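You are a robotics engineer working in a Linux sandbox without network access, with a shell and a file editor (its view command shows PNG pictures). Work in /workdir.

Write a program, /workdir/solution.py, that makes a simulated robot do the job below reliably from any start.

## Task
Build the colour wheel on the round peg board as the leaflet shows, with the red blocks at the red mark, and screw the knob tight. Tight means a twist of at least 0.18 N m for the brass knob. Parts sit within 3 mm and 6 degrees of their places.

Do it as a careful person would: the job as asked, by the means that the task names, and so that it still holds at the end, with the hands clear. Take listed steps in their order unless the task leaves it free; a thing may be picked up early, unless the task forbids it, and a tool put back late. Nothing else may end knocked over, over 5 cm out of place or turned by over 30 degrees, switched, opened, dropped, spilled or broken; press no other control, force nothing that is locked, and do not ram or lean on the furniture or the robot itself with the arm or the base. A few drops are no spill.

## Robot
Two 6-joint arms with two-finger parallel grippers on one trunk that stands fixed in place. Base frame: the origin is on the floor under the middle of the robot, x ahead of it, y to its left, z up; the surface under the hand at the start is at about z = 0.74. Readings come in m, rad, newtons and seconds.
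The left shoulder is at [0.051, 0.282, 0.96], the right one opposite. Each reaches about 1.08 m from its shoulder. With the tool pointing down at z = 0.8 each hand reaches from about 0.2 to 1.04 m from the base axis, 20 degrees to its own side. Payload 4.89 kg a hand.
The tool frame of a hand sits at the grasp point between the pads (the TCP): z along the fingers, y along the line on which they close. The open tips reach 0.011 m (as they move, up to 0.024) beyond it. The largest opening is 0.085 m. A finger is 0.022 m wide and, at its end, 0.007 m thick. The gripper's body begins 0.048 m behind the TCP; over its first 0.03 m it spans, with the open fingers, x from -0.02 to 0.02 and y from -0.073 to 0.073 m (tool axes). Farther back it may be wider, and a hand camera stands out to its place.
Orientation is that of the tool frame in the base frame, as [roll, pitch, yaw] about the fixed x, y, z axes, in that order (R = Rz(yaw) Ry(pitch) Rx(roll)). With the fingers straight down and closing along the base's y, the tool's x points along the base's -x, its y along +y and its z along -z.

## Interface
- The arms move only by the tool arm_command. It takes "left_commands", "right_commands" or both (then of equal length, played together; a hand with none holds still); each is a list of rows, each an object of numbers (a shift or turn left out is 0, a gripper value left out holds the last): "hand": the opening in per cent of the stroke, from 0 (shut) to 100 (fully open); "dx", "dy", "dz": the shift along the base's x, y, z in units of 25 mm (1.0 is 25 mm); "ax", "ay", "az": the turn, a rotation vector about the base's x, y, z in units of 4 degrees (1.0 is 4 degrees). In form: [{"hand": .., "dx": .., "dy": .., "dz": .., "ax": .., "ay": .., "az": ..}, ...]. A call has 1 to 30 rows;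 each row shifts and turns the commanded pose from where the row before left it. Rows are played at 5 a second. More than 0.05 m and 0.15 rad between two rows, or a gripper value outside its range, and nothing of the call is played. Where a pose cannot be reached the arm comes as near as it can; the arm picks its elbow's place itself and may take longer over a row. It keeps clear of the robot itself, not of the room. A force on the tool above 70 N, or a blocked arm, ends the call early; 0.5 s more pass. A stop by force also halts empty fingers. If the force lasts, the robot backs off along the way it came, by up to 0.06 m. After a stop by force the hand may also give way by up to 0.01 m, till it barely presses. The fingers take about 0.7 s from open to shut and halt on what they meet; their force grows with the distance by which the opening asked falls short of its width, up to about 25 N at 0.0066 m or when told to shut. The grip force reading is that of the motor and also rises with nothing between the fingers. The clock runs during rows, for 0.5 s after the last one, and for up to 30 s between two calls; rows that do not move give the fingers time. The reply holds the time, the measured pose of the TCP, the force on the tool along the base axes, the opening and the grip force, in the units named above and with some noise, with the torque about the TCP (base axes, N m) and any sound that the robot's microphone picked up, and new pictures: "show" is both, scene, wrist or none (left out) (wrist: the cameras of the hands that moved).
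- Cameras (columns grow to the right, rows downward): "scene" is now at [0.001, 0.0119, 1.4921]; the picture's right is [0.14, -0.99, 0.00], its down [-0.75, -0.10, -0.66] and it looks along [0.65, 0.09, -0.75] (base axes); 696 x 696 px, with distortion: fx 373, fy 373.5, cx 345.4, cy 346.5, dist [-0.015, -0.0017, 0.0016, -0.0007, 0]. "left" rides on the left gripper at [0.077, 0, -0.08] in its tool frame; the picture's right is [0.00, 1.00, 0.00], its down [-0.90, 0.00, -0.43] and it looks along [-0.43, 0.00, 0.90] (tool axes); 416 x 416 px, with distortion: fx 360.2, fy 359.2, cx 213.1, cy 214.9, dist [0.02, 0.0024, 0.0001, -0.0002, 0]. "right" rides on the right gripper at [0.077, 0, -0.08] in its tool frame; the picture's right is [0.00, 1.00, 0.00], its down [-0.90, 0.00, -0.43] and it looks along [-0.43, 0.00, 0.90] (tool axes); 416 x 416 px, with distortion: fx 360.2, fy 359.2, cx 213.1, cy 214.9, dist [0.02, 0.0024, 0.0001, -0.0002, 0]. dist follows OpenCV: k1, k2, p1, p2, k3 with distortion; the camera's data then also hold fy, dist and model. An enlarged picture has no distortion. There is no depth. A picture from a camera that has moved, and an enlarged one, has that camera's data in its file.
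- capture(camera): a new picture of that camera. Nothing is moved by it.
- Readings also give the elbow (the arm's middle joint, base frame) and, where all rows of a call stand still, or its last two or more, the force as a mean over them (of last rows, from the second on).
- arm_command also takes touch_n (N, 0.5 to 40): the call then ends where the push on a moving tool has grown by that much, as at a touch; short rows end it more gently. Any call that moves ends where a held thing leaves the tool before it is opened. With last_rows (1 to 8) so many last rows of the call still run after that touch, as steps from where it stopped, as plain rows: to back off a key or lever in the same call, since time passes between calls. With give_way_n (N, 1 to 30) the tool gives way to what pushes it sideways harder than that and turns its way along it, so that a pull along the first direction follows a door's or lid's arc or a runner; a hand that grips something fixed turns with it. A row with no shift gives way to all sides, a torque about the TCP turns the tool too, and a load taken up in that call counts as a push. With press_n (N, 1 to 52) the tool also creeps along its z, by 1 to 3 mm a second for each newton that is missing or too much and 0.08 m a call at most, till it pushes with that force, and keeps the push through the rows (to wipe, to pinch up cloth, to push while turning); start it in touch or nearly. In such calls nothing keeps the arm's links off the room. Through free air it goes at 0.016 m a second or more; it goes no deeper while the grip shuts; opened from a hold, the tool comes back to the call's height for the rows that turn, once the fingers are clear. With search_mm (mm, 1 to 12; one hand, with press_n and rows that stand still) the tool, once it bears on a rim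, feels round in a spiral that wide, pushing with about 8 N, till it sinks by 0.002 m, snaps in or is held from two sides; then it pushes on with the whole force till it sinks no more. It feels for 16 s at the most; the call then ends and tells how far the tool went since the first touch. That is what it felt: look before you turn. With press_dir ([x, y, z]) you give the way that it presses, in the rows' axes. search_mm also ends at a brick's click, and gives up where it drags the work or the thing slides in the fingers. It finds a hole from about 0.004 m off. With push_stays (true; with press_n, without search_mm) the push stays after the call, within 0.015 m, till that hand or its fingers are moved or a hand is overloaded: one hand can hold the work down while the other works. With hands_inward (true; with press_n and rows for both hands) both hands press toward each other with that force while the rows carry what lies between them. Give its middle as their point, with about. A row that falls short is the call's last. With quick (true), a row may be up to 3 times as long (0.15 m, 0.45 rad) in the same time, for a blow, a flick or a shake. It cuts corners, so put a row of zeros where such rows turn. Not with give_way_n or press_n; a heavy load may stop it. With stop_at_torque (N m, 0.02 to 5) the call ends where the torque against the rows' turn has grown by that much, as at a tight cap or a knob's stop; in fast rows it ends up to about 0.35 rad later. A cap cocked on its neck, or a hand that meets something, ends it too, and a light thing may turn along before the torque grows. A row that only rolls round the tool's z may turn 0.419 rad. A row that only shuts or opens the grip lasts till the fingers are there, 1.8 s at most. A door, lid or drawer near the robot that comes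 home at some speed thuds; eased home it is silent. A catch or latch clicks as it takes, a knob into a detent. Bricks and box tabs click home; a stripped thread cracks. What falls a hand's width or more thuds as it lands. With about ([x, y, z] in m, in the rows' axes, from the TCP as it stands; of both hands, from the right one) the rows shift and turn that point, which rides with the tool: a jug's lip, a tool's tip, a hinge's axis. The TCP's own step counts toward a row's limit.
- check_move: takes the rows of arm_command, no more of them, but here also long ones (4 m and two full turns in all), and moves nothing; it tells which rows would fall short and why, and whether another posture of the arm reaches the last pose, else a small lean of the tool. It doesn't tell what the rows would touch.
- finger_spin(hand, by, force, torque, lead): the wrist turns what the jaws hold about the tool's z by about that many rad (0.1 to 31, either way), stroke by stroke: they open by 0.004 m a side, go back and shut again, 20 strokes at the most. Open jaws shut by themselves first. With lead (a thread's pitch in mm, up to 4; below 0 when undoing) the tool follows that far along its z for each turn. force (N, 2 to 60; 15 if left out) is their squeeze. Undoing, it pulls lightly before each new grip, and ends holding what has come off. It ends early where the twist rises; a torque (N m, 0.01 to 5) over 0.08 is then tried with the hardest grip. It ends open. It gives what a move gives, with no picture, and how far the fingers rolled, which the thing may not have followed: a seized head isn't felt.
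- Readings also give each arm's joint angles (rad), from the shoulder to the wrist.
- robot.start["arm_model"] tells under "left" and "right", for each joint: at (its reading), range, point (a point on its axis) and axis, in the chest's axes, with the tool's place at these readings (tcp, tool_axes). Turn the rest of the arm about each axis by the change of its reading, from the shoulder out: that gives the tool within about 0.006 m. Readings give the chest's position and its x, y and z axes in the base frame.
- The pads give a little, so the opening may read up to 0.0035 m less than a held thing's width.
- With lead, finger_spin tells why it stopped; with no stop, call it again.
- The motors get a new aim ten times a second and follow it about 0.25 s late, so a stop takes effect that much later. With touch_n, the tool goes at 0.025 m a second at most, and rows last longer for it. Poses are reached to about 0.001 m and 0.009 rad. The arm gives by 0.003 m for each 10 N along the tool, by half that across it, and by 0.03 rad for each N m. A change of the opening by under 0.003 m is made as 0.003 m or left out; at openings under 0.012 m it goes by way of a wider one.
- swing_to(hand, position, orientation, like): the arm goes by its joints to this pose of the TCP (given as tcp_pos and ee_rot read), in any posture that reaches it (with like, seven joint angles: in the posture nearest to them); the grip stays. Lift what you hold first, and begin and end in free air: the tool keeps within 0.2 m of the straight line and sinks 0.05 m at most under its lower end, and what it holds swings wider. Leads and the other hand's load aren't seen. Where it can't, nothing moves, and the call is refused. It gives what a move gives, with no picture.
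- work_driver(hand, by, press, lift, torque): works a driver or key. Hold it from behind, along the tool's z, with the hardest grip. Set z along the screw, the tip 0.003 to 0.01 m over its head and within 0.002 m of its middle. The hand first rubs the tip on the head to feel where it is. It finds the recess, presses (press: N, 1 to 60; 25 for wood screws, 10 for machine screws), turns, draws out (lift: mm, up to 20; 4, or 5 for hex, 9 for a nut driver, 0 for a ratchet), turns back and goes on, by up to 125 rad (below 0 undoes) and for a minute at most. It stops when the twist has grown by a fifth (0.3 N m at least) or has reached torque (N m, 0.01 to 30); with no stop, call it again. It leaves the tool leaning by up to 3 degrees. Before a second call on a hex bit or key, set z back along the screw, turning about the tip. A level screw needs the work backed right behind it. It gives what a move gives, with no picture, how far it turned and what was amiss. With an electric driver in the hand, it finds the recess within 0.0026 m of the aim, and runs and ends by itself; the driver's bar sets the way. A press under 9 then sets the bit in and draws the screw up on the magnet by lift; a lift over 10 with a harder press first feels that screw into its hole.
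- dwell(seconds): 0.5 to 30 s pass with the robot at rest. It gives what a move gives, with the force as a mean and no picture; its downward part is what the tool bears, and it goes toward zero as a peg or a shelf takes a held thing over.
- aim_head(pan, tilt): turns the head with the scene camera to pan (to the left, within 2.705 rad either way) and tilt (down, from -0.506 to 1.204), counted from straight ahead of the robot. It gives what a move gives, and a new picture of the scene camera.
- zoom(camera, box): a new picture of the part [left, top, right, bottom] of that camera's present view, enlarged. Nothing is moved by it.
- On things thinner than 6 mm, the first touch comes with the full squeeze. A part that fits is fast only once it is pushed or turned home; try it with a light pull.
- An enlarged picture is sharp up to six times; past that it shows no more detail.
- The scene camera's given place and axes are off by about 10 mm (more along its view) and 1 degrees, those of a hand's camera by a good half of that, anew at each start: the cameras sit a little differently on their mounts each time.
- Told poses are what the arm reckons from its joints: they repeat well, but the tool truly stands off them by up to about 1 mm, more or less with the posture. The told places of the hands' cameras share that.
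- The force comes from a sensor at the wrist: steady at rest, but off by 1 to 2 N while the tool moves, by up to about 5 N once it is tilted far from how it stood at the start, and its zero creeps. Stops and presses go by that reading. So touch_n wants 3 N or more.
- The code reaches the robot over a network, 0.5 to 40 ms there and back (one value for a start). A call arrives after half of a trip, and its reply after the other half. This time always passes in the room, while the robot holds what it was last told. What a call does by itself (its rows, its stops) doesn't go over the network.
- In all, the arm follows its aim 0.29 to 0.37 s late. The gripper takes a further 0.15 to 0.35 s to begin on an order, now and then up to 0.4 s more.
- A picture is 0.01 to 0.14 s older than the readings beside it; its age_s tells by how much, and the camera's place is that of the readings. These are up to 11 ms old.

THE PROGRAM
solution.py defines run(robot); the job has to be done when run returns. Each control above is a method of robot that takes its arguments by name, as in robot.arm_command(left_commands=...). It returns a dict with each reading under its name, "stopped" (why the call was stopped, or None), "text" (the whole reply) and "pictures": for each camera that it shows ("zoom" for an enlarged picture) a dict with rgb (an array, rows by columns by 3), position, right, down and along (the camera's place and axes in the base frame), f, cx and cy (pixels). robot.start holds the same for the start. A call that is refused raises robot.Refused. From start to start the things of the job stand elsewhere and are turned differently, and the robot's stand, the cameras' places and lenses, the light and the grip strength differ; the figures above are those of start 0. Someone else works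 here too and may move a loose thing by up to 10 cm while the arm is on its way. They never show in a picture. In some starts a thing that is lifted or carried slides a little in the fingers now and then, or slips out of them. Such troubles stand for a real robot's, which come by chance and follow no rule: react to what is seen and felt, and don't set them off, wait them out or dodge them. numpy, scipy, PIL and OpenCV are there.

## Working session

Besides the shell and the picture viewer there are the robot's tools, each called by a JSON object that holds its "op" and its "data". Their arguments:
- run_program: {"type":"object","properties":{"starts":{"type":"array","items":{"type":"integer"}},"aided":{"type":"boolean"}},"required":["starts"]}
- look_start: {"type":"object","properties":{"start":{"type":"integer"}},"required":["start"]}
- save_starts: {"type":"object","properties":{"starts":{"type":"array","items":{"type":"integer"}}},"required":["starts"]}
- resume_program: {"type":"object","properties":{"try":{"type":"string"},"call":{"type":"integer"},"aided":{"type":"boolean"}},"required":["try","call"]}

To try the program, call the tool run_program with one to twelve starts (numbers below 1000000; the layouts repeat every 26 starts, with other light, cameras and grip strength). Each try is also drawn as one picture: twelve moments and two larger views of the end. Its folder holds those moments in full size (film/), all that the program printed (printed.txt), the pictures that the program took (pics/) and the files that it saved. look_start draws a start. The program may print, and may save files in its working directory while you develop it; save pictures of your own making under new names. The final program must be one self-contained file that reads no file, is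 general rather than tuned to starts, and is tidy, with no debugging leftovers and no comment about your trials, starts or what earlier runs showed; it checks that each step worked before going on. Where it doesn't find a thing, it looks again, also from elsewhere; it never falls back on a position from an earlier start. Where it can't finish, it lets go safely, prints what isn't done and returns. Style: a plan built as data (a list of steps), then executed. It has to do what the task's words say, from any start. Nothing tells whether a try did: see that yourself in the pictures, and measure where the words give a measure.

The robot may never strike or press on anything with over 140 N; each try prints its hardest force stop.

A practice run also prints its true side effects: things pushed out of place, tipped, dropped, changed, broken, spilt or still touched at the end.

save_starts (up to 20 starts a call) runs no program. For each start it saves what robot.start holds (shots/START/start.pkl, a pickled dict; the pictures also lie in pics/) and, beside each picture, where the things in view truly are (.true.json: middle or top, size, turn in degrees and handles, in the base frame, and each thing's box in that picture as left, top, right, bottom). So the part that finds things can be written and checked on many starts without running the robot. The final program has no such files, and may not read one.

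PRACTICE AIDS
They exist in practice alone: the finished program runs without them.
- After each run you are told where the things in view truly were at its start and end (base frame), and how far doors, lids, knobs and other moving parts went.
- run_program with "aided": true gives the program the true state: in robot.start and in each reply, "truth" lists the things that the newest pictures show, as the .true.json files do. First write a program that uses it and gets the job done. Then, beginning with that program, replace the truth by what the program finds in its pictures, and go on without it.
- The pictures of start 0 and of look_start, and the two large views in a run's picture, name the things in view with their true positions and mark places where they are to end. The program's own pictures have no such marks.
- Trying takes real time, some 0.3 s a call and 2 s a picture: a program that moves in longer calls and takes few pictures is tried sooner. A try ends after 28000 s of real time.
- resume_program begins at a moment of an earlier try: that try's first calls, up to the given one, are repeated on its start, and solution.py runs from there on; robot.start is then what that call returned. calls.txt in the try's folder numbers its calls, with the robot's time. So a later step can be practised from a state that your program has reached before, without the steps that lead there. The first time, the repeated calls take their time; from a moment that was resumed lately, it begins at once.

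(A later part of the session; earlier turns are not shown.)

View /workdir/pics/m.png

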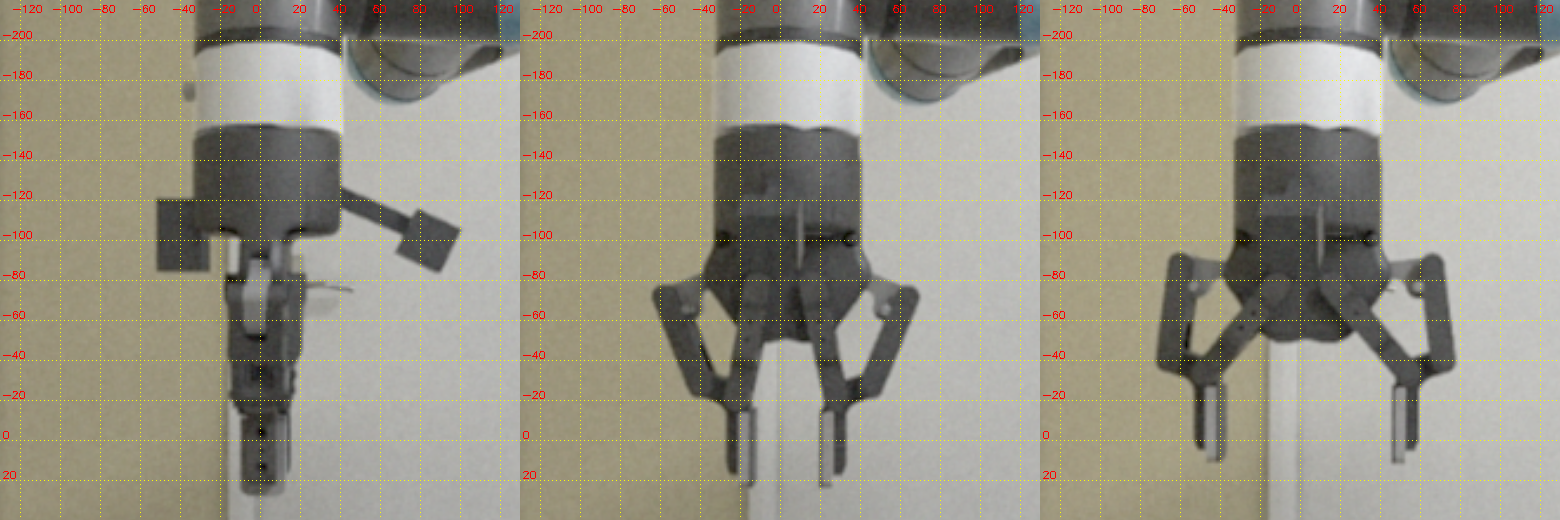

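View /workdir/pics/m2.png

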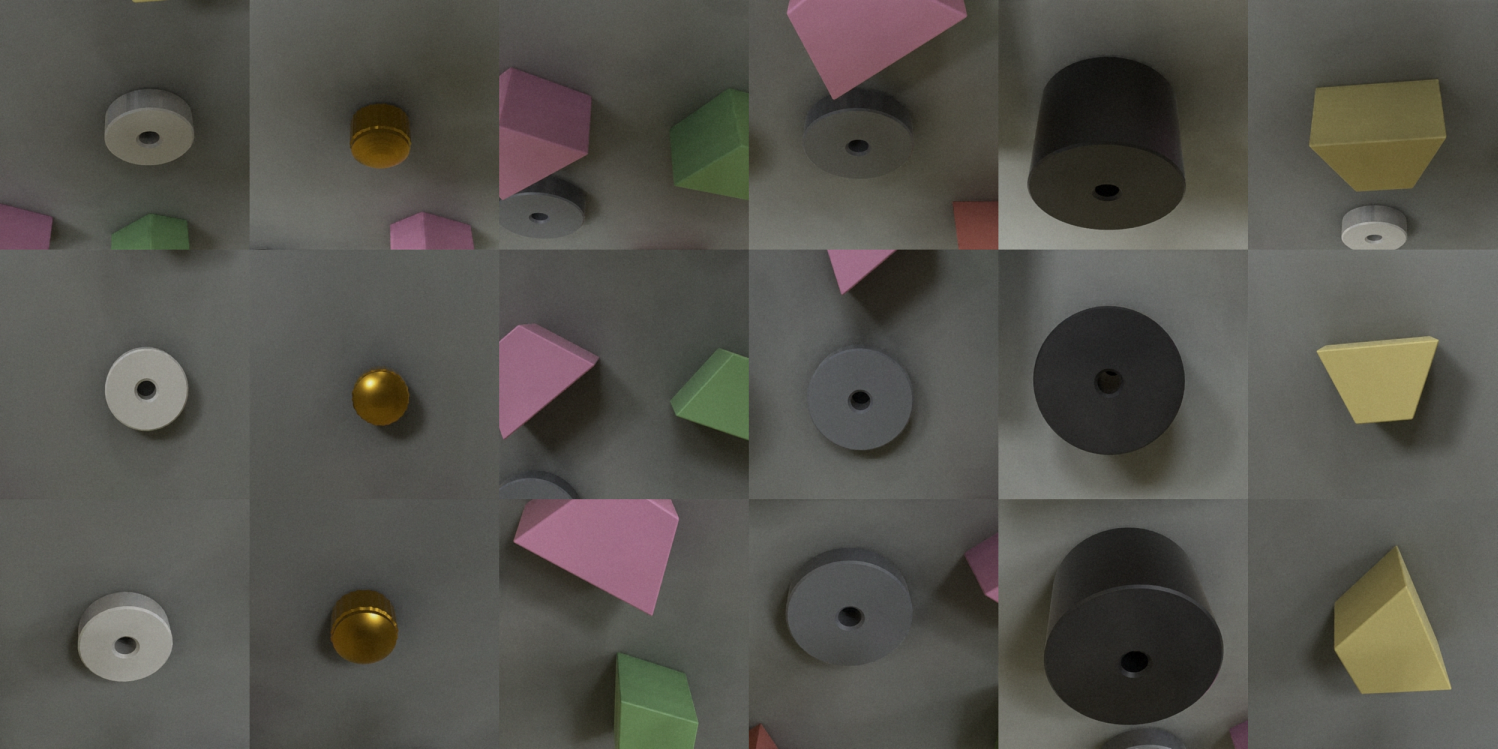

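```bash
cd /workdir/dev; cat > p1_geometry.py <<'EOF'
"""Builds the colour wheel on the round peg board and screws the knob tight.

The left hand builds; the right hand fetches what the left one cannot reach.
Every part is found in the hand cameras' pictures by fitting its outline.
Lengths are in metres and angles in radians; a pose is a 4 x 4 matrix.
"""
from dataclasses import dataclass, field

import cv2
import numpy as np
from numpy.linalg import inv, norm
from scipy import ndimage
from scipy.spatial import ConvexHull
from scipy.spatial.transform import Rotation

MM = 0.001
DEG = np.pi / 180
UP = np.array([0.0, 0.0, 1.0])


# ---------------------------------------------------------------- geometry

def turn(vector):
    return cv2.Rodrigues(np.asarray(vector, float))[0]


def rotvec(matrix):
    return Rotation.from_matrix(matrix[:3, :3]).as_rotvec()


def pose(place=(0, 0, 0), axes=None):
    result = np.eye(4)
    result[:3, 3] = place
    if axes is not None:
        result[:3, :3] = axes
    return result


def flat(x, y, z, yaw=0.0):
    return pose((x, y, z), turn(yaw * UP))


def nudge(change):
    """The pose for a shift and a rotation vector."""
    return pose(change[:3], turn(change[3:6]))


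def shifted(frame, shift):
    return pose(shift) @ frame


def raised(frame, height):
    return shifted(frame, height * UP)


def apply(frame, points):
    return points @ frame[:3, :3].T + frame[:3, 3]


def unit(vectors):
    return vectors / np.maximum(norm(vectors, axis=-1, keepdims=True), 1e-12)


def heading(angle):
    return np.stack([np.cos(angle), np.sin(angle), np.zeros_like(angle)], -1)


def yaw_of(frame):
    return np.arctan2(frame[1, 0], frame[0, 0])


def tilt_of(frame):
    return np.arccos(np.clip(frame[2, 2], -1, 1))


def wrapped(angle):
    return (angle + np.pi) % (2 * np.pi) - np.pi


def apart(a, b):
    """The level distance between two poses."""
    return norm(a[:2, 3] - b[:2, 3])


class Solid:
    """A convex body. Each row of edges holds a point on an edge, the edge's
    direction and the normals of the two faces that meet there."""

    def __init__(self, corners, pitch=2 * MM):
        self.corners = np.asarray(corners, float)
        hull = ConvexHull(self.corners)
        self.planes = np.unique(hull.equations.round(6) + 0.0, axis=0)
        self.middle = (self.corners.min(0) + self.corners.max(0)) / 2
        self.radius = norm(self.corners - self.middle, axis=1).max()
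        normals = hull.equations[:, :3]
        rows = []
        for i, others in enumerate(hull.neighbors):
            for k, j in enumerate(others):
                if i < j and normals[i] @ normals[j] < 0.9999:
                    ends = self.corners[np.delete(hull.simplices[i], k)]
                    rows.append(edge_rows(*ends, normals[i], normals[j], pitch))
        self.edges = np.concatenate(rows)

    def distance(self, points):
        """How far the points lie outside; never more than they truly do."""
        return (points @ self.planes[:, :3].T + self.planes[:, 3]).max(-1)

    def hides(self, eye, points, margin=0.0):
        """Which lines of sight from the eye to the points pass through the body."""
        start = self.planes[:, :3] @ eye + self.planes[:, 3] - margin
        rate = (points - eye) @ self.planes[:, :3].T
        share = -start / np.where(abs(rate) < 1e-9, 1e-9, rate)
        enter = np.where(rate <= -1e-9, share, 0).max(1)
        leave = np.where(rate > -1e-9, share, 1).min(1)
        return np.maximum(enter, 0) < np.minimum(leave, 1)


def edge_rows(a, b, normal, other_normal, pitch):
    count = max(1, round(norm(b - a) / pitch))
    points = a + np.outer((np.arange(count) + 0.5) / count, b - a)
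    return np.array([[p, unit(b - a), normal, other_normal] for p in points])


def painted(corners, pitch=2 * MM):
    """The edge rows of a figure on a level face; its two normals are the same."""
    pairs = zip(corners, np.roll(corners, -1, 0))
    return np.concatenate([edge_rows(a, b, UP, UP, pitch) for a, b in pairs])


def ring(radius, z, sides=32):
    return radius * heading(np.arange(sides) * 2 * np.pi / sides) + z * UP


def lathe(profile, sides=32, pitch=2 * MM):
    """A round body from (radius, height) pairs in mm."""
    return Solid(np.vstack([ring(r * MM, z * MM, sides) for r, z in profile]), pitch)


def cuboid(low, high):
    """The corners of a box that is given in mm."""
    return np.array([(x, y, z) for x in (low[0], high[0]) for y in (low[1], high[1])
                     for z in (low[2], high[2])]) * MM


def wedge(depth, length, height):
    """An eighth of a ring, in mm. Its x points to the long side, away from the post."""
    short = length - 2 * depth * np.tan(np.pi / 8)
    return Solid(np.array([(x, side * y, z) for x, y in ((depth / 2, length / 2), (-depth / 2, short / 2))
                           for side in (-1, 1) for z in (0, height)]) * MM)
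EOF
cat > p2_vision.py <<'EOF'


# ---------------------------------------------------------------- pictures

class View:
    """A picture, the place of its camera and the robot's own bodies in front of it."""

    def __init__(self, picture, mount, screens=()):
        self.rgb = picture["rgb"].astype(np.float32)
        u, _, v = np.linalg.svd(np.array([picture[k] for k in ("right", "down", "along")]).T)
        self.told = pose(picture["position"], u @ v)
        self.frame = self.told @ mount
        self.focal = np.array([picture["f"], picture.get("fy", picture["f"])])
        self.centre = np.array([picture["cx"], picture["cy"]])
        self.bend = np.asarray(picture.get("dist", np.zeros(5)), float)
        self.screens = list(screens)
        logs = np.log(self.rgb + 30)
        light = logs.mean(2, keepdims=True)
        self.contrast = 100 * (logs - 0.6 * light)

    @property
    def eye(self):
        return self.frame[:3, 3]

    def pixels(self, points):
        """Where points that are given in the camera's frame show in the picture."""
        depth = np.maximum(points[..., 2], 0.01)
        x, y = np.clip(points[..., 0] / depth, -2, 2), np.clip(points[..., 1] / depth, -2, 2)
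        k1, k2, p1, p2 = self.bend[:4]
        r = x * x + y * y
        gain = 1 + r * (k1 + r * k2)
        return np.stack([x * gain + 2 * p1 * x * y + p2 * (r + 2 * x * x),
                         y * gain + 2 * p2 * x * y + p1 * (r + 2 * y * y)], -1) * self.focal + self.centre

    def project(self, points):
        return self.pixels(apply(inv(self.frame), points))

    def inside(self, pixels, border=0):
        return ((pixels >= border) & (pixels <= len(self.rgb) - 1 - border)).all(-1)

    def sees(self, points, bodies=(), border=3):
        """Which points lie in the picture and behind neither the hand nor the bodies."""
        seen = self.inside(self.project(points), border)
        for group, margin in ((self.screens, 2.5 * MM), (bodies, -0.4 * MM)):
            for solid, frame in group:
                back = inv(frame)
                seen[seen] = ~solid.hides(apply(back, self.eye), apply(back, points[seen]), margin)
        return seen


def sample(image, pixels):
    """The image's values between its pixels."""
    rows = pixels.reshape(len(pixels), -1, 2).astype(np.float32)
    values = cv2.remap(image, rows[..., 0], rows[..., 1], cv2.INTER_LINEAR, borderMode=cv2.BORDER_REPLICATE)
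    return values.reshape(*pixels.shape[:-1], -1)


def visible_edges(view, edges, frame, bodies=()):
    """The edge points that should show, their pixels and the edges' normals in the picture."""
    sight = unit(apply(inv(frame), view.eye) - edges[:, 0])
    one, other = (edges[:, 2] * sight).sum(1), (edges[:, 3] * sight).sum(1)
    bend = (edges[:, 2] * edges[:, 3]).sum(1)
    crease = (np.minimum(one, other) > 0.12) & ((bend < 0.8) | (bend > 0.9999))
    edges = edges[((one > 0) != (other > 0)) | crease]
    edges = edges[view.sees(apply(frame, edges[:, 0]), bodies, border=6)]
    pixels = view.project(apply(frame, edges[:, 0]))
    along = unit(view.project(apply(frame, edges[:, 0] + 0.1 * MM * edges[:, 1])) - pixels)
    return edges[:, 0], pixels, along[:, ::-1] * (1, -1)


def nearest_steps(view, pixels, normals, reach):
    """How far along each normal the clearest step in colour lies, and how clear it is."""
    if not len(pixels):
        return np.zeros(0), np.zeros(0)
    offsets = np.arange(-np.ceil(reach) - 1.5, np.ceil(reach) + 1.6, 0.5)
    along = normals[:, ::-1] * (-1, 1)
    grid = (pixels[:, None, None] + offsets[:, None, None] * normals[:, None, None]
            + np.arange(-2, 3)[:, None] * along[:, None, None])
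    profile = sample(view.contrast, grid).mean(2)
    slope = norm(profile[:, 4:] + profile[:, 3:-1] - profile[:, 1:-3] - profile[:, :-4], axis=-1) / 3
    before, here, after, offsets = slope[:, :-2], slope[:, 1:-1], slope[:, 2:], offsets[3:-3]
    peaks = here * (here >= before) * (here > after)
    best = np.argmax(np.sqrt(peaks) / (1 + 0.5 * (offsets / reach) ** 2), 1)
    a, b, c, strength = (values[np.arange(len(best)), best] for values in (before, here, after, peaks))
    return offsets[best] + np.clip(0.25 * (a - c) / np.minimum(a - 2 * b + c, -1e-6), -0.25, 0.25), strength


@dataclass
class Fit:
    values: np.ndarray
    support: float
    count: int
    frame: np.ndarray = None


def fit_edges(scenes, place, spreads, reaches, faint=1.0):
    """Adjusts some values until the models' edges lie on those of the pictures.

    A scene is (view, edges, bodies in the way). place(values) gives a camera
    pose and a model pose for each scene. spreads tells how far each value is
    expected to lie from zero, and reaches how far, in pixels, each round looks.
    """
    spreads = np.asarray(spreads, float)
    values = np.zeros(len(spreads))
    for reach in reaches:
        found = []
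        for (view, edges, bodies), (camera, frame) in zip(scenes, place(values)):
            view.frame = camera
            points, pixels, normals = visible_edges(view, edges, frame, bodies)
            offsets, strength = nearest_steps(view, pixels, normals, reach)
            found.append((view, points, pixels + offsets[:, None] * normals, normals, strength))
        strength = np.concatenate([item[-1] for item in found])
        trust = np.clip(strength / faint - 0.7, 0, 3) / 3

        def misses(trial):
            return np.concatenate([((view.pixels(apply(inv(camera) @ frame, points)) - pixels) * normals).sum(1)
                                   for (view, points, pixels, normals, _), (camera, frame)
                                   in zip(found, place(trial))])

        miss = misses(values)
        slopes = np.stack([misses(values + step) - miss for step in np.diag(spreads) * 0.01], 1) * 100
        scale, change = max(0.45, reach / 4), np.zeros(len(values))
        for width in (3, 2, 1, 1, 1):
            weights = trust / (1 + ((miss + slopes @ change) / (width * scale)) ** 2) ** 2 / (3 * scale) ** 2
            change = -np.linalg.solve((slopes.T * weights) @ slopes + np.eye(len(values)),
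                                      (slopes.T * weights) @ miss + values / spreads)
        values = values + change * spreads
    for (view, _, _), (camera, _) in zip(scenes, place(values)):
        view.frame = camera
    agree = (abs(miss + slopes @ change) < 1.0) & (trust > 0.1)
    return Fit(values, agree.sum() / max(len(agree), 1), int(agree.sum()))


def fit_pose(view, edges, guess, spreads, reaches, bodies=(), faint=1.0):
    """Fits one model's pose; the spreads are for shifts and turns in the model's own frame."""
    free = np.flatnonzero(spreads)
    camera = view.frame

    def moved(values):
        change = np.zeros(6)
        change[free] = values
        return guess @ nudge(change)

    fit = fit_edges([(view, edges, bodies)], lambda values: [(camera, moved(values))],
                    np.asarray(spreads)[free], reaches, faint)
    fit.frame = moved(fit.values)
    return fit
EOF
cat > common.py <<'EOF'
import pickle, sys, time
for f in ('p1_geometry.py','p2_vision.py'): exec(compile(open('/workdir/dev/'+f).read(),f,'exec'))
np.set_printoptions(precision=2, suppress=True, linewidth=170)
def draw(view,items,scale=2):
    im=cv2.resize(view.rgb.astype(np.uint8),None,fx=scale,fy=scale,interpolation=cv2.INTER_CUBIC)
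    for edges,frame,*b in items:
        for p in visible_edges(view,edges,frame,*b)[1]:
            cv2.circle(im,tuple(np.round((p+0.5)*scale-0.5).astype(int).tolist()),0,(0,255,0),-1)
    return im
def show(ims,cols,name='m',s=1):
    ims=list(ims)+[np.zeros_like(ims[0])]*(-len(ims)%cols)
    im=np.vstack([np.hstack(ims[i:i+cols]) for i in range(0,len(ims),cols)])
    cv2.imwrite(f'/workdir/pics/{name}.png',cv2.resize(im[...,::-1],None,fx=s,fy=s,interpolation=cv2.INTER_AREA))
EOF
cat > a4.py <<'EOF'
from common import *
DISC=lathe([(118,-20),(120,-18),(120,-2),(118,0)],36,3*MM)
def rimrows():
    e=DISC.edges; return e[abs(e[:,0,2]+2*MM)<1e-6]
PEGS=[Solid(apply(flat(0,0,0,k*np.pi/4)@pose((r,0,0)),np.vstack([cuboid((-9,-5,0),(9,5,6.5)),cuboid((-7.5,-3.5,7),(7.5,3.5,8))]))) for r in (.082,.046) for k in range(8)]
MARK=painted(np.array([(101,0,0),(114,-26,0),(117,0,0),(114,26,0)])*MM,1*MM)
POST=lathe([(4,0),(4,78),(2.8,80)],12)
pe=np.concatenate([p.edges for p in PEGS]); pe=pe[pe[:,0,2]>6.4*MM]
E={'rim':np.concatenate([rimrows(),MARK]),'all':np.concatenate([rimrows(),MARK,pe]),'peg':pe}
FING=[Solid(cuboid((-20,s*38,-60),(20,s*75,13))) for s in (-1,1)]
truth={0:(0.854,0.179,-88),2:(0.839,0.011,-90),5:(0.862,0.047,90),8:(0.832,0.176,-89)}
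if __name__=='__main__':
  for st,(x,y,yaw) in truth.items():
    log=pickle.load(open(f'../runs/006_start{st}/log.pkl','rb'))
    for tag in ('cal','calz'):
        V=[]
        for l in log:
            if l['tag']==tag:
                s=l['state']; T=pose(s['left_tcp_pos'],Rotation.from_euler('xyz',s['left_ee_rot']).as_matrix())
                V.append(View(l['pic'],np.eye(4),[(f,T) for f in FING]))
        B0=flat(x,y,0.76,(yaw-90)*DEG); M0=np.eye(4)
        for key,reaches in (('rim',(20,12,6,3,2)),('all',(2,1.5,1.5))):
            t=time.time()
            place=lambda v:[(w.told@M0@nudge(v[:6]),B0@flat(*v[6:10])) for w in V]
            f=fit_edges([(w,E[key],[(POST,B0)]) for w in V],place,[6e-3]*3+[0.012]*3+[.01,.01,.003,.05],reaches)
            M0=M0@nudge(f.values[:6]); B0=B0@flat(*f.values[6:10])
            print(st,tag,key,M0[:3,3]*1e3,rotvec(M0)/DEG,B0[:3,3]*1e3,'%.2f'%(yaw_of(B0)/DEG+90),'%.2f'%f.support,f.count,'%.1fs'%(time.time()-t))
        pickle.dump((M0,B0),open(f'cal{st}{tag}.pkl','wb'))
        for key in ('rim','peg'):
            r=np.array([fit_pose(w,E[key],B0,[2e-3,2e-3,0,0,0,0.02],(2,1.5,1.5),[(POST,B0)]).values for w in V])*(1e3,1e3,1/DEG)
            print('     per view',key,'mean',r.mean(0),'sd',r.std(0),'max',abs(r).max(0))
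EOF
python3 a4.py
```

```text
0 cal rim [-4.4   1.58 -3.1 ] [-0.22  0.49 -0.39] [853.28 178.92 760.34] -88.07 0.97 2686 0.2s
0 cal all [-4.51  1.12 -2.89] [-0.32  0.53 -0.63] [853.44 178.89 760.14] -87.91 0.79 8922 0.2s
     per view rim mean [ 0.06 -0.01  0.03] sd [0.19 0.2  0.06] max [0.39 0.42 0.13]
     per view peg mean [-0.08 -0.09 -0.01] sd [0.22 0.22 0.03] max [0.43 0.57 0.07]
0 calz rim [-2.78  0.9  -3.78] [-0.36  0.18 -0.21] [853.24 179.15 760.9 ] -88.30 0.93 962 0.1s
0 calz all [-3.29  0.64 -2.9 ] [-0.41  0.28 -0.31] [853.6  179.1  759.95] -88.26 0.83 7803 0.2s
     per view rim mean [-0.02  0.04 -0.04] sd [0.28 0.2  0.09] max [0.56 0.44 0.29]
     per view peg mean [-0.05  0.02  0.  ] sd [0.18 0.17 0.03] max [0.4  0.46 0.06]
2 cal rim [-1.82 -1.6  -0.06] [0.36 0.14 0.25] [839.33  11.33 760.2 ] 269.83 0.97 2729 0.2s
2 cal all [-1.45 -1.84 -0.02] [0.31 0.08 0.35] [839.43  11.4  760.14] 269.74 0.86 9861 0.2s
     per view rim mean [0.05 0.03 0.01] sd [0.12 0.13 0.05] max [0.27 0.23 0.09]
     per view peg mean [-0.02 -0.03 -0.  ] sd [0.1  0.09 0.01] max [0.21 0.25 0.02]
2 calz rim [-1.79 -1.16 -0.15] [0.44 0.12 0.31] [839.4   11.38 760.32] 269.82 0.96 1140 0.1s
2 calz all [-1.31 -1.86  0.02] [0.31 0.05 0.36] [839.55  11.45 760.13] 269.73 0.90 8672 0.2s
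     per view rim mean [0.   0.01 0.  ] sd [0.15 0.13 0.03] max [0.38 0.24 0.07]
     per view peg mean [ 0.01 -0.02 -0.  ] sd [0.09 0.1  0.01] max [0.24 0.25 0.02]
5 cal rim [-9.72 -0.44  6.27] [ 0.45 -0.22 -0.21] [861.95  46.71 760.35] 90.70 0.97 2593 0.2s
5 cal all [-9.36 -1.08  6.53] [ 0.35 -0.28 -0.03] [861.96  46.81 759.95] 90.52 0.84 9455 0.2s
     per view rim mean [ 0.05 -0.04  0.02] sd [0.12 0.14 0.19] max [0.27 0.27 0.36]
     per view peg mean [-0.06  0.06  0.01] sd [0.12 0.1  0.01] max [0.26 0.21 0.03]
5 calz rim [-9.8   0.13  5.84] [ 0.55 -0.22 -0.22] [861.86  46.83 760.77] 90.75 0.96 1504 0.2s
5 calz all [-9.18 -1.23  6.55] [ 0.33 -0.32 -0.07] [861.89  46.87 760.03] 90.56 0.87 8349 0.2s
     per view rim mean [ 0.11 -0.13  0.04] sd [0.22 0.21 0.05] max [0.6  0.57 0.13]
     per view peg mean [-0.    0.02  0.01] sd [0.14 0.07 0.01] max [0.31 0.12 0.03]
8 cal rim [-4.87  1.31 -3.97] [-0.58  0.35 -0.03] [831.8  175.48 759.92] -89.34 0.98 2658 0.3s
8 cal all [-4.37  0.52 -3.85] [-0.72  0.26  0.13] [831.84 175.59 759.75] -89.51 0.83 9218 0.2s
     per view rim mean [0.03 0.07 0.  ] sd [0.12 0.17 0.06] max [0.2  0.3  0.14]
     per view peg mean [-0.08 -0.01 -0.  ] sd [0.15 0.14 0.02] max [0.31 0.28 0.03]
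8 calz rim [-4.91  1.58 -3.93] [-0.53  0.34 -0.13] [831.85 175.42 759.98] -89.13 0.96 981 0.1s
8 calz all [-4.62  0.52 -3.72] [-0.72  0.31 -0.02] [832.   175.61 759.69] -89.36 0.86 8002 0.2s
     per view rim mean [ 0.04  0.12 -0.02] sd [0.2  0.22 0.1 ] max [0.41 0.51 0.28]
     per view peg mean [-0.02  0.    0.  ] sd [0.15 0.11 0.02] max [0.27 0.27 0.05]
```

```bash
cd /workdir/dev; cat > a5.py <<'EOF'
from common import *
import json, collections
S=collections.defaultdict(list)
def stat(v,things):
    g=np.array([(x,y,0.74) for x in np.arange(0.6,1.05,0.01) for y in np.arange(-0.4,0.55,0.01)])
    uv=v.project(g); uv=uv[v.inside(uv)]
    c=sample(v.rgb,uv[None])[0]; tab=np.median(c,0)
    for t in things:
        if 'block' not in t['name']: continue
        p=np.array(t['centre'])+[0,0,t['size'][2]/2]; u=v.project(p[None])
        if not v.inside(u,10)[0] or (u[0,1]>270 and abs(u[0,0]-213)>110): continue
        c=np.median(sample(v.rgb,u[None]+np.mgrid[-2:3,-2:3].reshape(2,-1).T[None])[0],0)/tab
        l=np.log(c); a=l[0]-(l[1]+l[2])/2; b=(l[1]-l[2])*0.866
        S[t['name']].append((np.arctan2(b,a)/DEG,np.hypot(a,b),c.max()))
    return tab
for i in range(12):
    s=pickle.load(open(f'../shots/{i}/start.pkl','rb')); th={}
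    for c in ('scene','left','right'):
        for t in json.load(open(f'../shots/{i}/pics/000_{c}.true.json'))['things']: th[t['name']]=t
    print(i,[stat(View(s['pictures'][c],np.eye(4)),th.values()) for c in ('left','right')])
    if i in (0,2,5,8):
        M,_=pickle.load(open(f'cal{i}calz.pkl','rb'))
        for l in pickle.load(open(f'../runs/006_start{i}/log.pkl','rb')):
            if l['tag']=='survey': stat(View(l['pic'],M if l['cam']=='left' else np.eye(4)),th.values())
for k in sorted(S):
    a=np.array(S[k]); 
    if 'teal' in k: a[:,0]%=360
    print(k,len(a),'hue',np.percentile(a[:,0],[10,50,90]),'chroma',np.percentile(a[:,1],[10,50,90]),'val',np.percentile(a[:,2],[10,50,90]))
ims=[]
for i in (2,5):
    ims+=[l['pic']['rgb'] for l in pickle.load(open(f'../runs/006_start{i}/log.pkl','rb')) if l['tag']=='survey']
show(ims,4,s=0.8)
EOF
python3 a5.py
```

```text
0 [array([124.24, 118.79, 102.98], dtype=float32), array([115.22, 115.41, 109.95], dtype=float32)]
1 [array([160.09, 151.53, 122.44], dtype=float32), array([141.16, 138.02, 125.08], dtype=float32)]
2 [array([130.59, 122.56, 107.  ], dtype=float32), array([118.91, 114.25, 105.9 ], dtype=float32)]
3 [array([147.03, 141.87, 124.64], dtype=float32), array([157.91, 164.91, 159.62], dtype=float32)]
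4 [array([150.82, 148.88, 130.08], dtype=float32), array([133.94, 134.7 , 124.06], dtype=float32)]
5 [array([152.98, 144.83, 134.47], dtype=float32), array([152.05, 144.54, 133.42], dtype=float32)]
6 [array([151.69, 157.68, 149.83], dtype=float32), array([126.82, 123.23, 114.36], dtype=float32)]
7 [array([164.88, 156.27, 134.42], dtype=float32), array([130.43, 127.67, 117.56], dtype=float32)]
8 [array([141.55, 135.37, 121.02], dtype=float32), array([145.84, 150.71, 148.88], dtype=float32)]
9 [array([151.19, 144.86, 130.6 ], dtype=float32), array([158.5 , 148.18, 138.84], dtype=float32)]
10 [array([132.74, 127.43, 109.48], dtype=float32), array([161.06, 159.09, 150.38], dtype=float32)]
11 [array([139.97, 132.03, 120.22], dtype=float32), array([133.47, 127.72, 123.16], dtype=float32)]
deep blue block 15 hue [-143.17 -141.61 -140.04] chroma [0.95 1.23 1.26] val [1.26 1.35 1.4 ]
deep green block 21 hue [115.42 117.9  120.93] chroma [0.78 0.81 0.85] val [0.93 1.02 1.07]
deep orange block 19 hue [34.85 36.51 37.7 ] chroma [1.42 1.57 1.65] val [1.48 1.54 1.66]
deep pink block 17 hue [-48.14 -46.11 -44.54] chroma [0.88 1.08 1.14] val [1.23 1.38 1.45]
deep purple block 15 hue [-90.61 -89.98 -77.85] chroma [0.77 0.91 0.96] val [1.11 1.2  1.25]
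deep red block 18 hue [-3.39 -1.61 -0.35] chroma [1.16 1.22 1.28] val [1.16 1.29 1.38]
deep teal block 11 hue [176.56 182.01 184.02] chroma [1.06 1.33 1.44] val [0.91 1.02 1.19]
deep yellow block 7 hue [55.89 56.57 57.12] chroma [2.3  2.81 3.16] val [1.35 1.47 1.62]
pale blue block 16 hue [-144.07 -142.42 -139.09] chroma [0.42 0.5  0.59] val [1.65 1.85 2.  ]
pale green block 17 hue [102.08 105.32 120.49] chroma [0.23 0.26 0.29] val [1.36 1.47 1.56]
pale orange block 11 hue [32.37 34.28 35.37] chroma [0.44 0.5  0.55] val [1.4  1.48 1.78]
pale purple block 15 hue [-98.36 -92.45 -89.95] chroma [0.31 0.34 0.4 ] val [1.38 1.58 1.73]
pale red block 11 hue [4.27 7.31 9.59] chroma [0.48 0.52 0.54] val [1.3  1.49 1.66]
pale teal block 17 hue [180.77 183.07 191.59] chroma [0.4  0.43 0.51] val [1.36 1.51 1.61]
pale yellow block 16 hue [51.55 54.63 59.84] chroma [0.21 0.33 0.4 ] val [1.54 1.63 1.76]
```

View /workdir/pics/m.png

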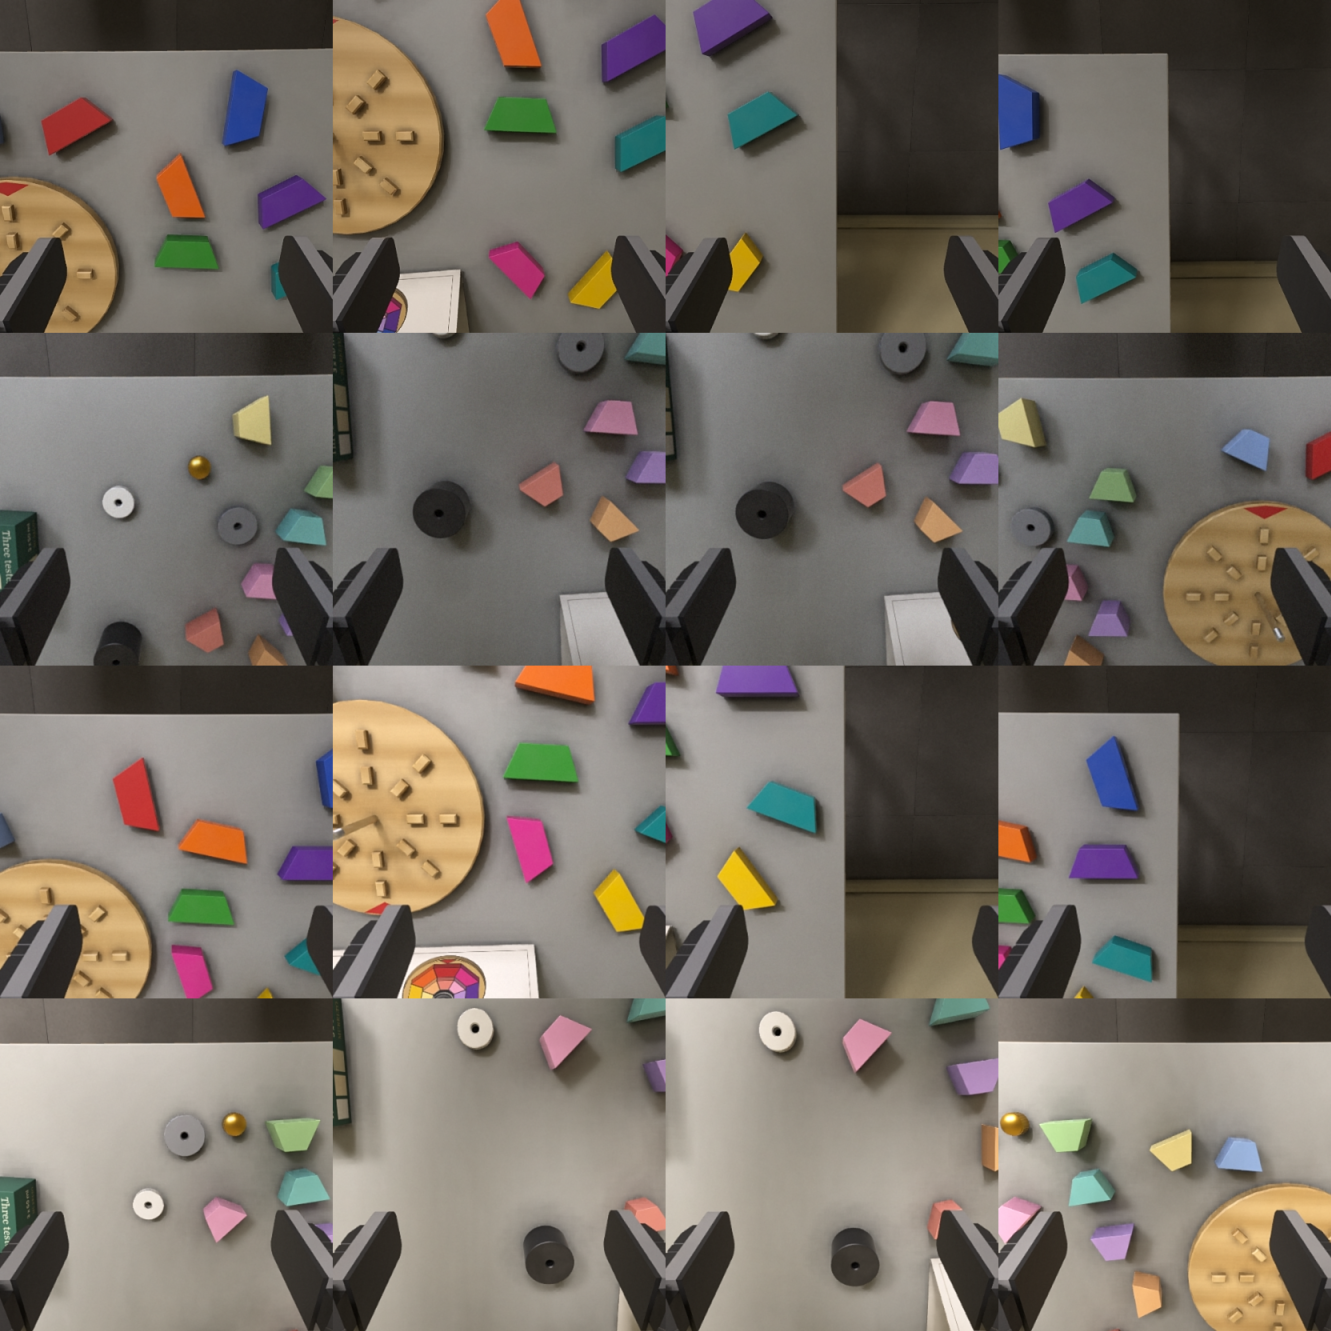

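```bash
cd /workdir/dev; cat > a6.py <<'EOF'
from common import *
log=pickle.load(open('../runs/006_start0/log.pkl','rb'))
FING=[Solid(cuboid((-20,s*38,-60),(20,s*75,13))) for s in (-1,1)]
def mk(l,M=np.eye(4)):
    s=l['state'];h=l['cam']; T=pose(s[h+'_tcp_pos'],Rotation.from_euler('xyz',s[h+'_ee_rot']).as_matrix())
    return View(l['pic'],M,[(f,T) for f in FING])
V=[mk(l) for l in log if l['tag']=='part']
def back(v,u,z):
    d=v.frame[:3,:3]@np.array([*((np.array(u)-v.centre)/v.focal),1]); return v.eye+d*(z-v.eye[2])/d[2]
def hole(h,r=5.3): return painted(ring(r*MM,h*MM,16))
def cyl(r,h,c=0.7): return np.concatenate([lathe([(r,0),(r,h-c),(r-c,h)]).edges])
def cyl(r,h): return lathe([(r,0),(r,h)]).edges
px=lambda x,y,c:((x-250*c)/0.6,(y-250)/0.6)
M=[('white',cyl(18,10),0,back(V[1],px(146,389,0),.75)),('knob',lathe([(12,0),(12,14),(10,17),(5,19)]).edges,1,back(V[4],px(381,396,1),.755)),
   ('grey',cyl(23,10),3,back(V[10],px(860,398,3),.75)),('hub',cyl(28,46),4,back(V[13],px(1109,380,4),.786)),('pale',wedge(32,50,31).edges,5,np.array([.64,-.121,0]))]
F=[flat(p[0],p[1],0.74,(185*DEG if n=='pale' else 0)) for n,_,_,p in M]; Mt=np.eye(4)
# per-view coarse alignment gives the mount, then everything together
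def sc(a,b,c): return np.diag([1+a,1+b,1+c,1])
sel=[(i,V[3*M[i][2]+k]) for i in range(5) for k in range(3)]
for rounds,ss in (((30,24,20,16,12,8),1e-4),((8,6,4,3,2,2,2,2),0.1)):
    def place(v): return [(w.told@Mt@nudge(v[:6]),F[i]@flat(v[6+6*i],v[7+6*i],0,v[8+6*i] if i==4 else 0)@sc(v[9+6*i],v[10+6*i] if i==4 else v[9+6*i],v[11+6*i])) for i,w in sel]
    f=fit_edges([(w,M[i][1],()) for i,w in sel],place,[6e-3]*3+[.012]*3+[.01,.01,.05,ss,ss,ss]*5,rounds)
    P=place(f.values); Mt=Mt@nudge(f.values[:6])
    print(Mt[:3,3]*1e3,rotvec(Mt)/DEG,f.support)
    for i in range(5):
        v=f.values[6+6*i:12+6*i]; F[i]=F[i]@flat(v[0],v[1],0,v[2] if i==4 else 0); ext=np.ptp(M[i][1][:,0],axis=0)*1e3
        print(M[i][0],F[i][:3,3]*1e3,1+v[3:],ext*(1+v[[3,4 if i==4 else 3,5]]))
show([draw(w,[(M[i][1],p[1])],1) for (i,w),p in zip(sel,P)][0:15],6,s=0.62)
pickle.dump(Mt,open('calr0.pkl','wb'))
# blocks from the left camera
M0,B0=pickle.load(open('cal0calz.pkl','rb'))
l4=pickle.load(open('../runs/004_start0/log.pkl','rb'))
W=[mk(l4[i],M0) for i in (0,1,2)]
for w in W: w.screens=[]
G=flat(.736,.362,.74,177*DEG); E=wedge(36,82,18).edges
f=fit_edges([(w,E,()) for w in W],lambda v:[(w.told@M0,G@flat(v[0],v[1],0,v[2])@sc(*v[3:])) for w in W],[.003,.003,.03,.03,.03,.05],(8,4,2,2,2))
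print('deep',f.values[:2]*1e3,(1+f.values[3:])*(36,82,18),f.support)
EOF
python3 a6.py
```

```text
[-2.27  4.12 -0.91] [0.63 0.42 0.23] 0.3482200647249191
white [ 735.45 -124.03  740.  ] [1. 1. 1.] [36. 36. 10.]
knob [ 728.59 -230.41  740.  ] [1. 1. 1.] [24. 24. 19.]
grey [ 900.74 -209.74  740.  ] [1. 1. 1.] [46. 46. 10.]
hub [ 877.84 -309.    740.  ] [1. 1. 1.] [56. 56. 46.]
pale [ 639.12 -120.41  740.  ] [1. 1. 1.] [32. 50. 31.]
[-1.09  1.78 -5.45] [ 0.03 -0.01  0.16] 0.7644012944983819
white [ 735.35 -123.85  740.  ] [1.07 1.   1.07] [38.53 38.53 10.65]
knob [ 728.12 -231.09  740.  ] [1.09 1.   1.01] [26.09 26.09 19.15]
grey [ 900.24 -210.19  740.  ] [1.06 1.   1.07] [48.73 48.73 10.69]
hub [ 877.46 -309.2   740.  ] [1.04 1.   0.95] [58.02 58.02 43.6 ]
pale [ 639.   -120.64  740.  ] [1.01 1.02 0.98] [32.37 50.88 30.45]
deep [ 0.45 -0.39] [36.41 80.63 17.58] 0.812206572769953
```

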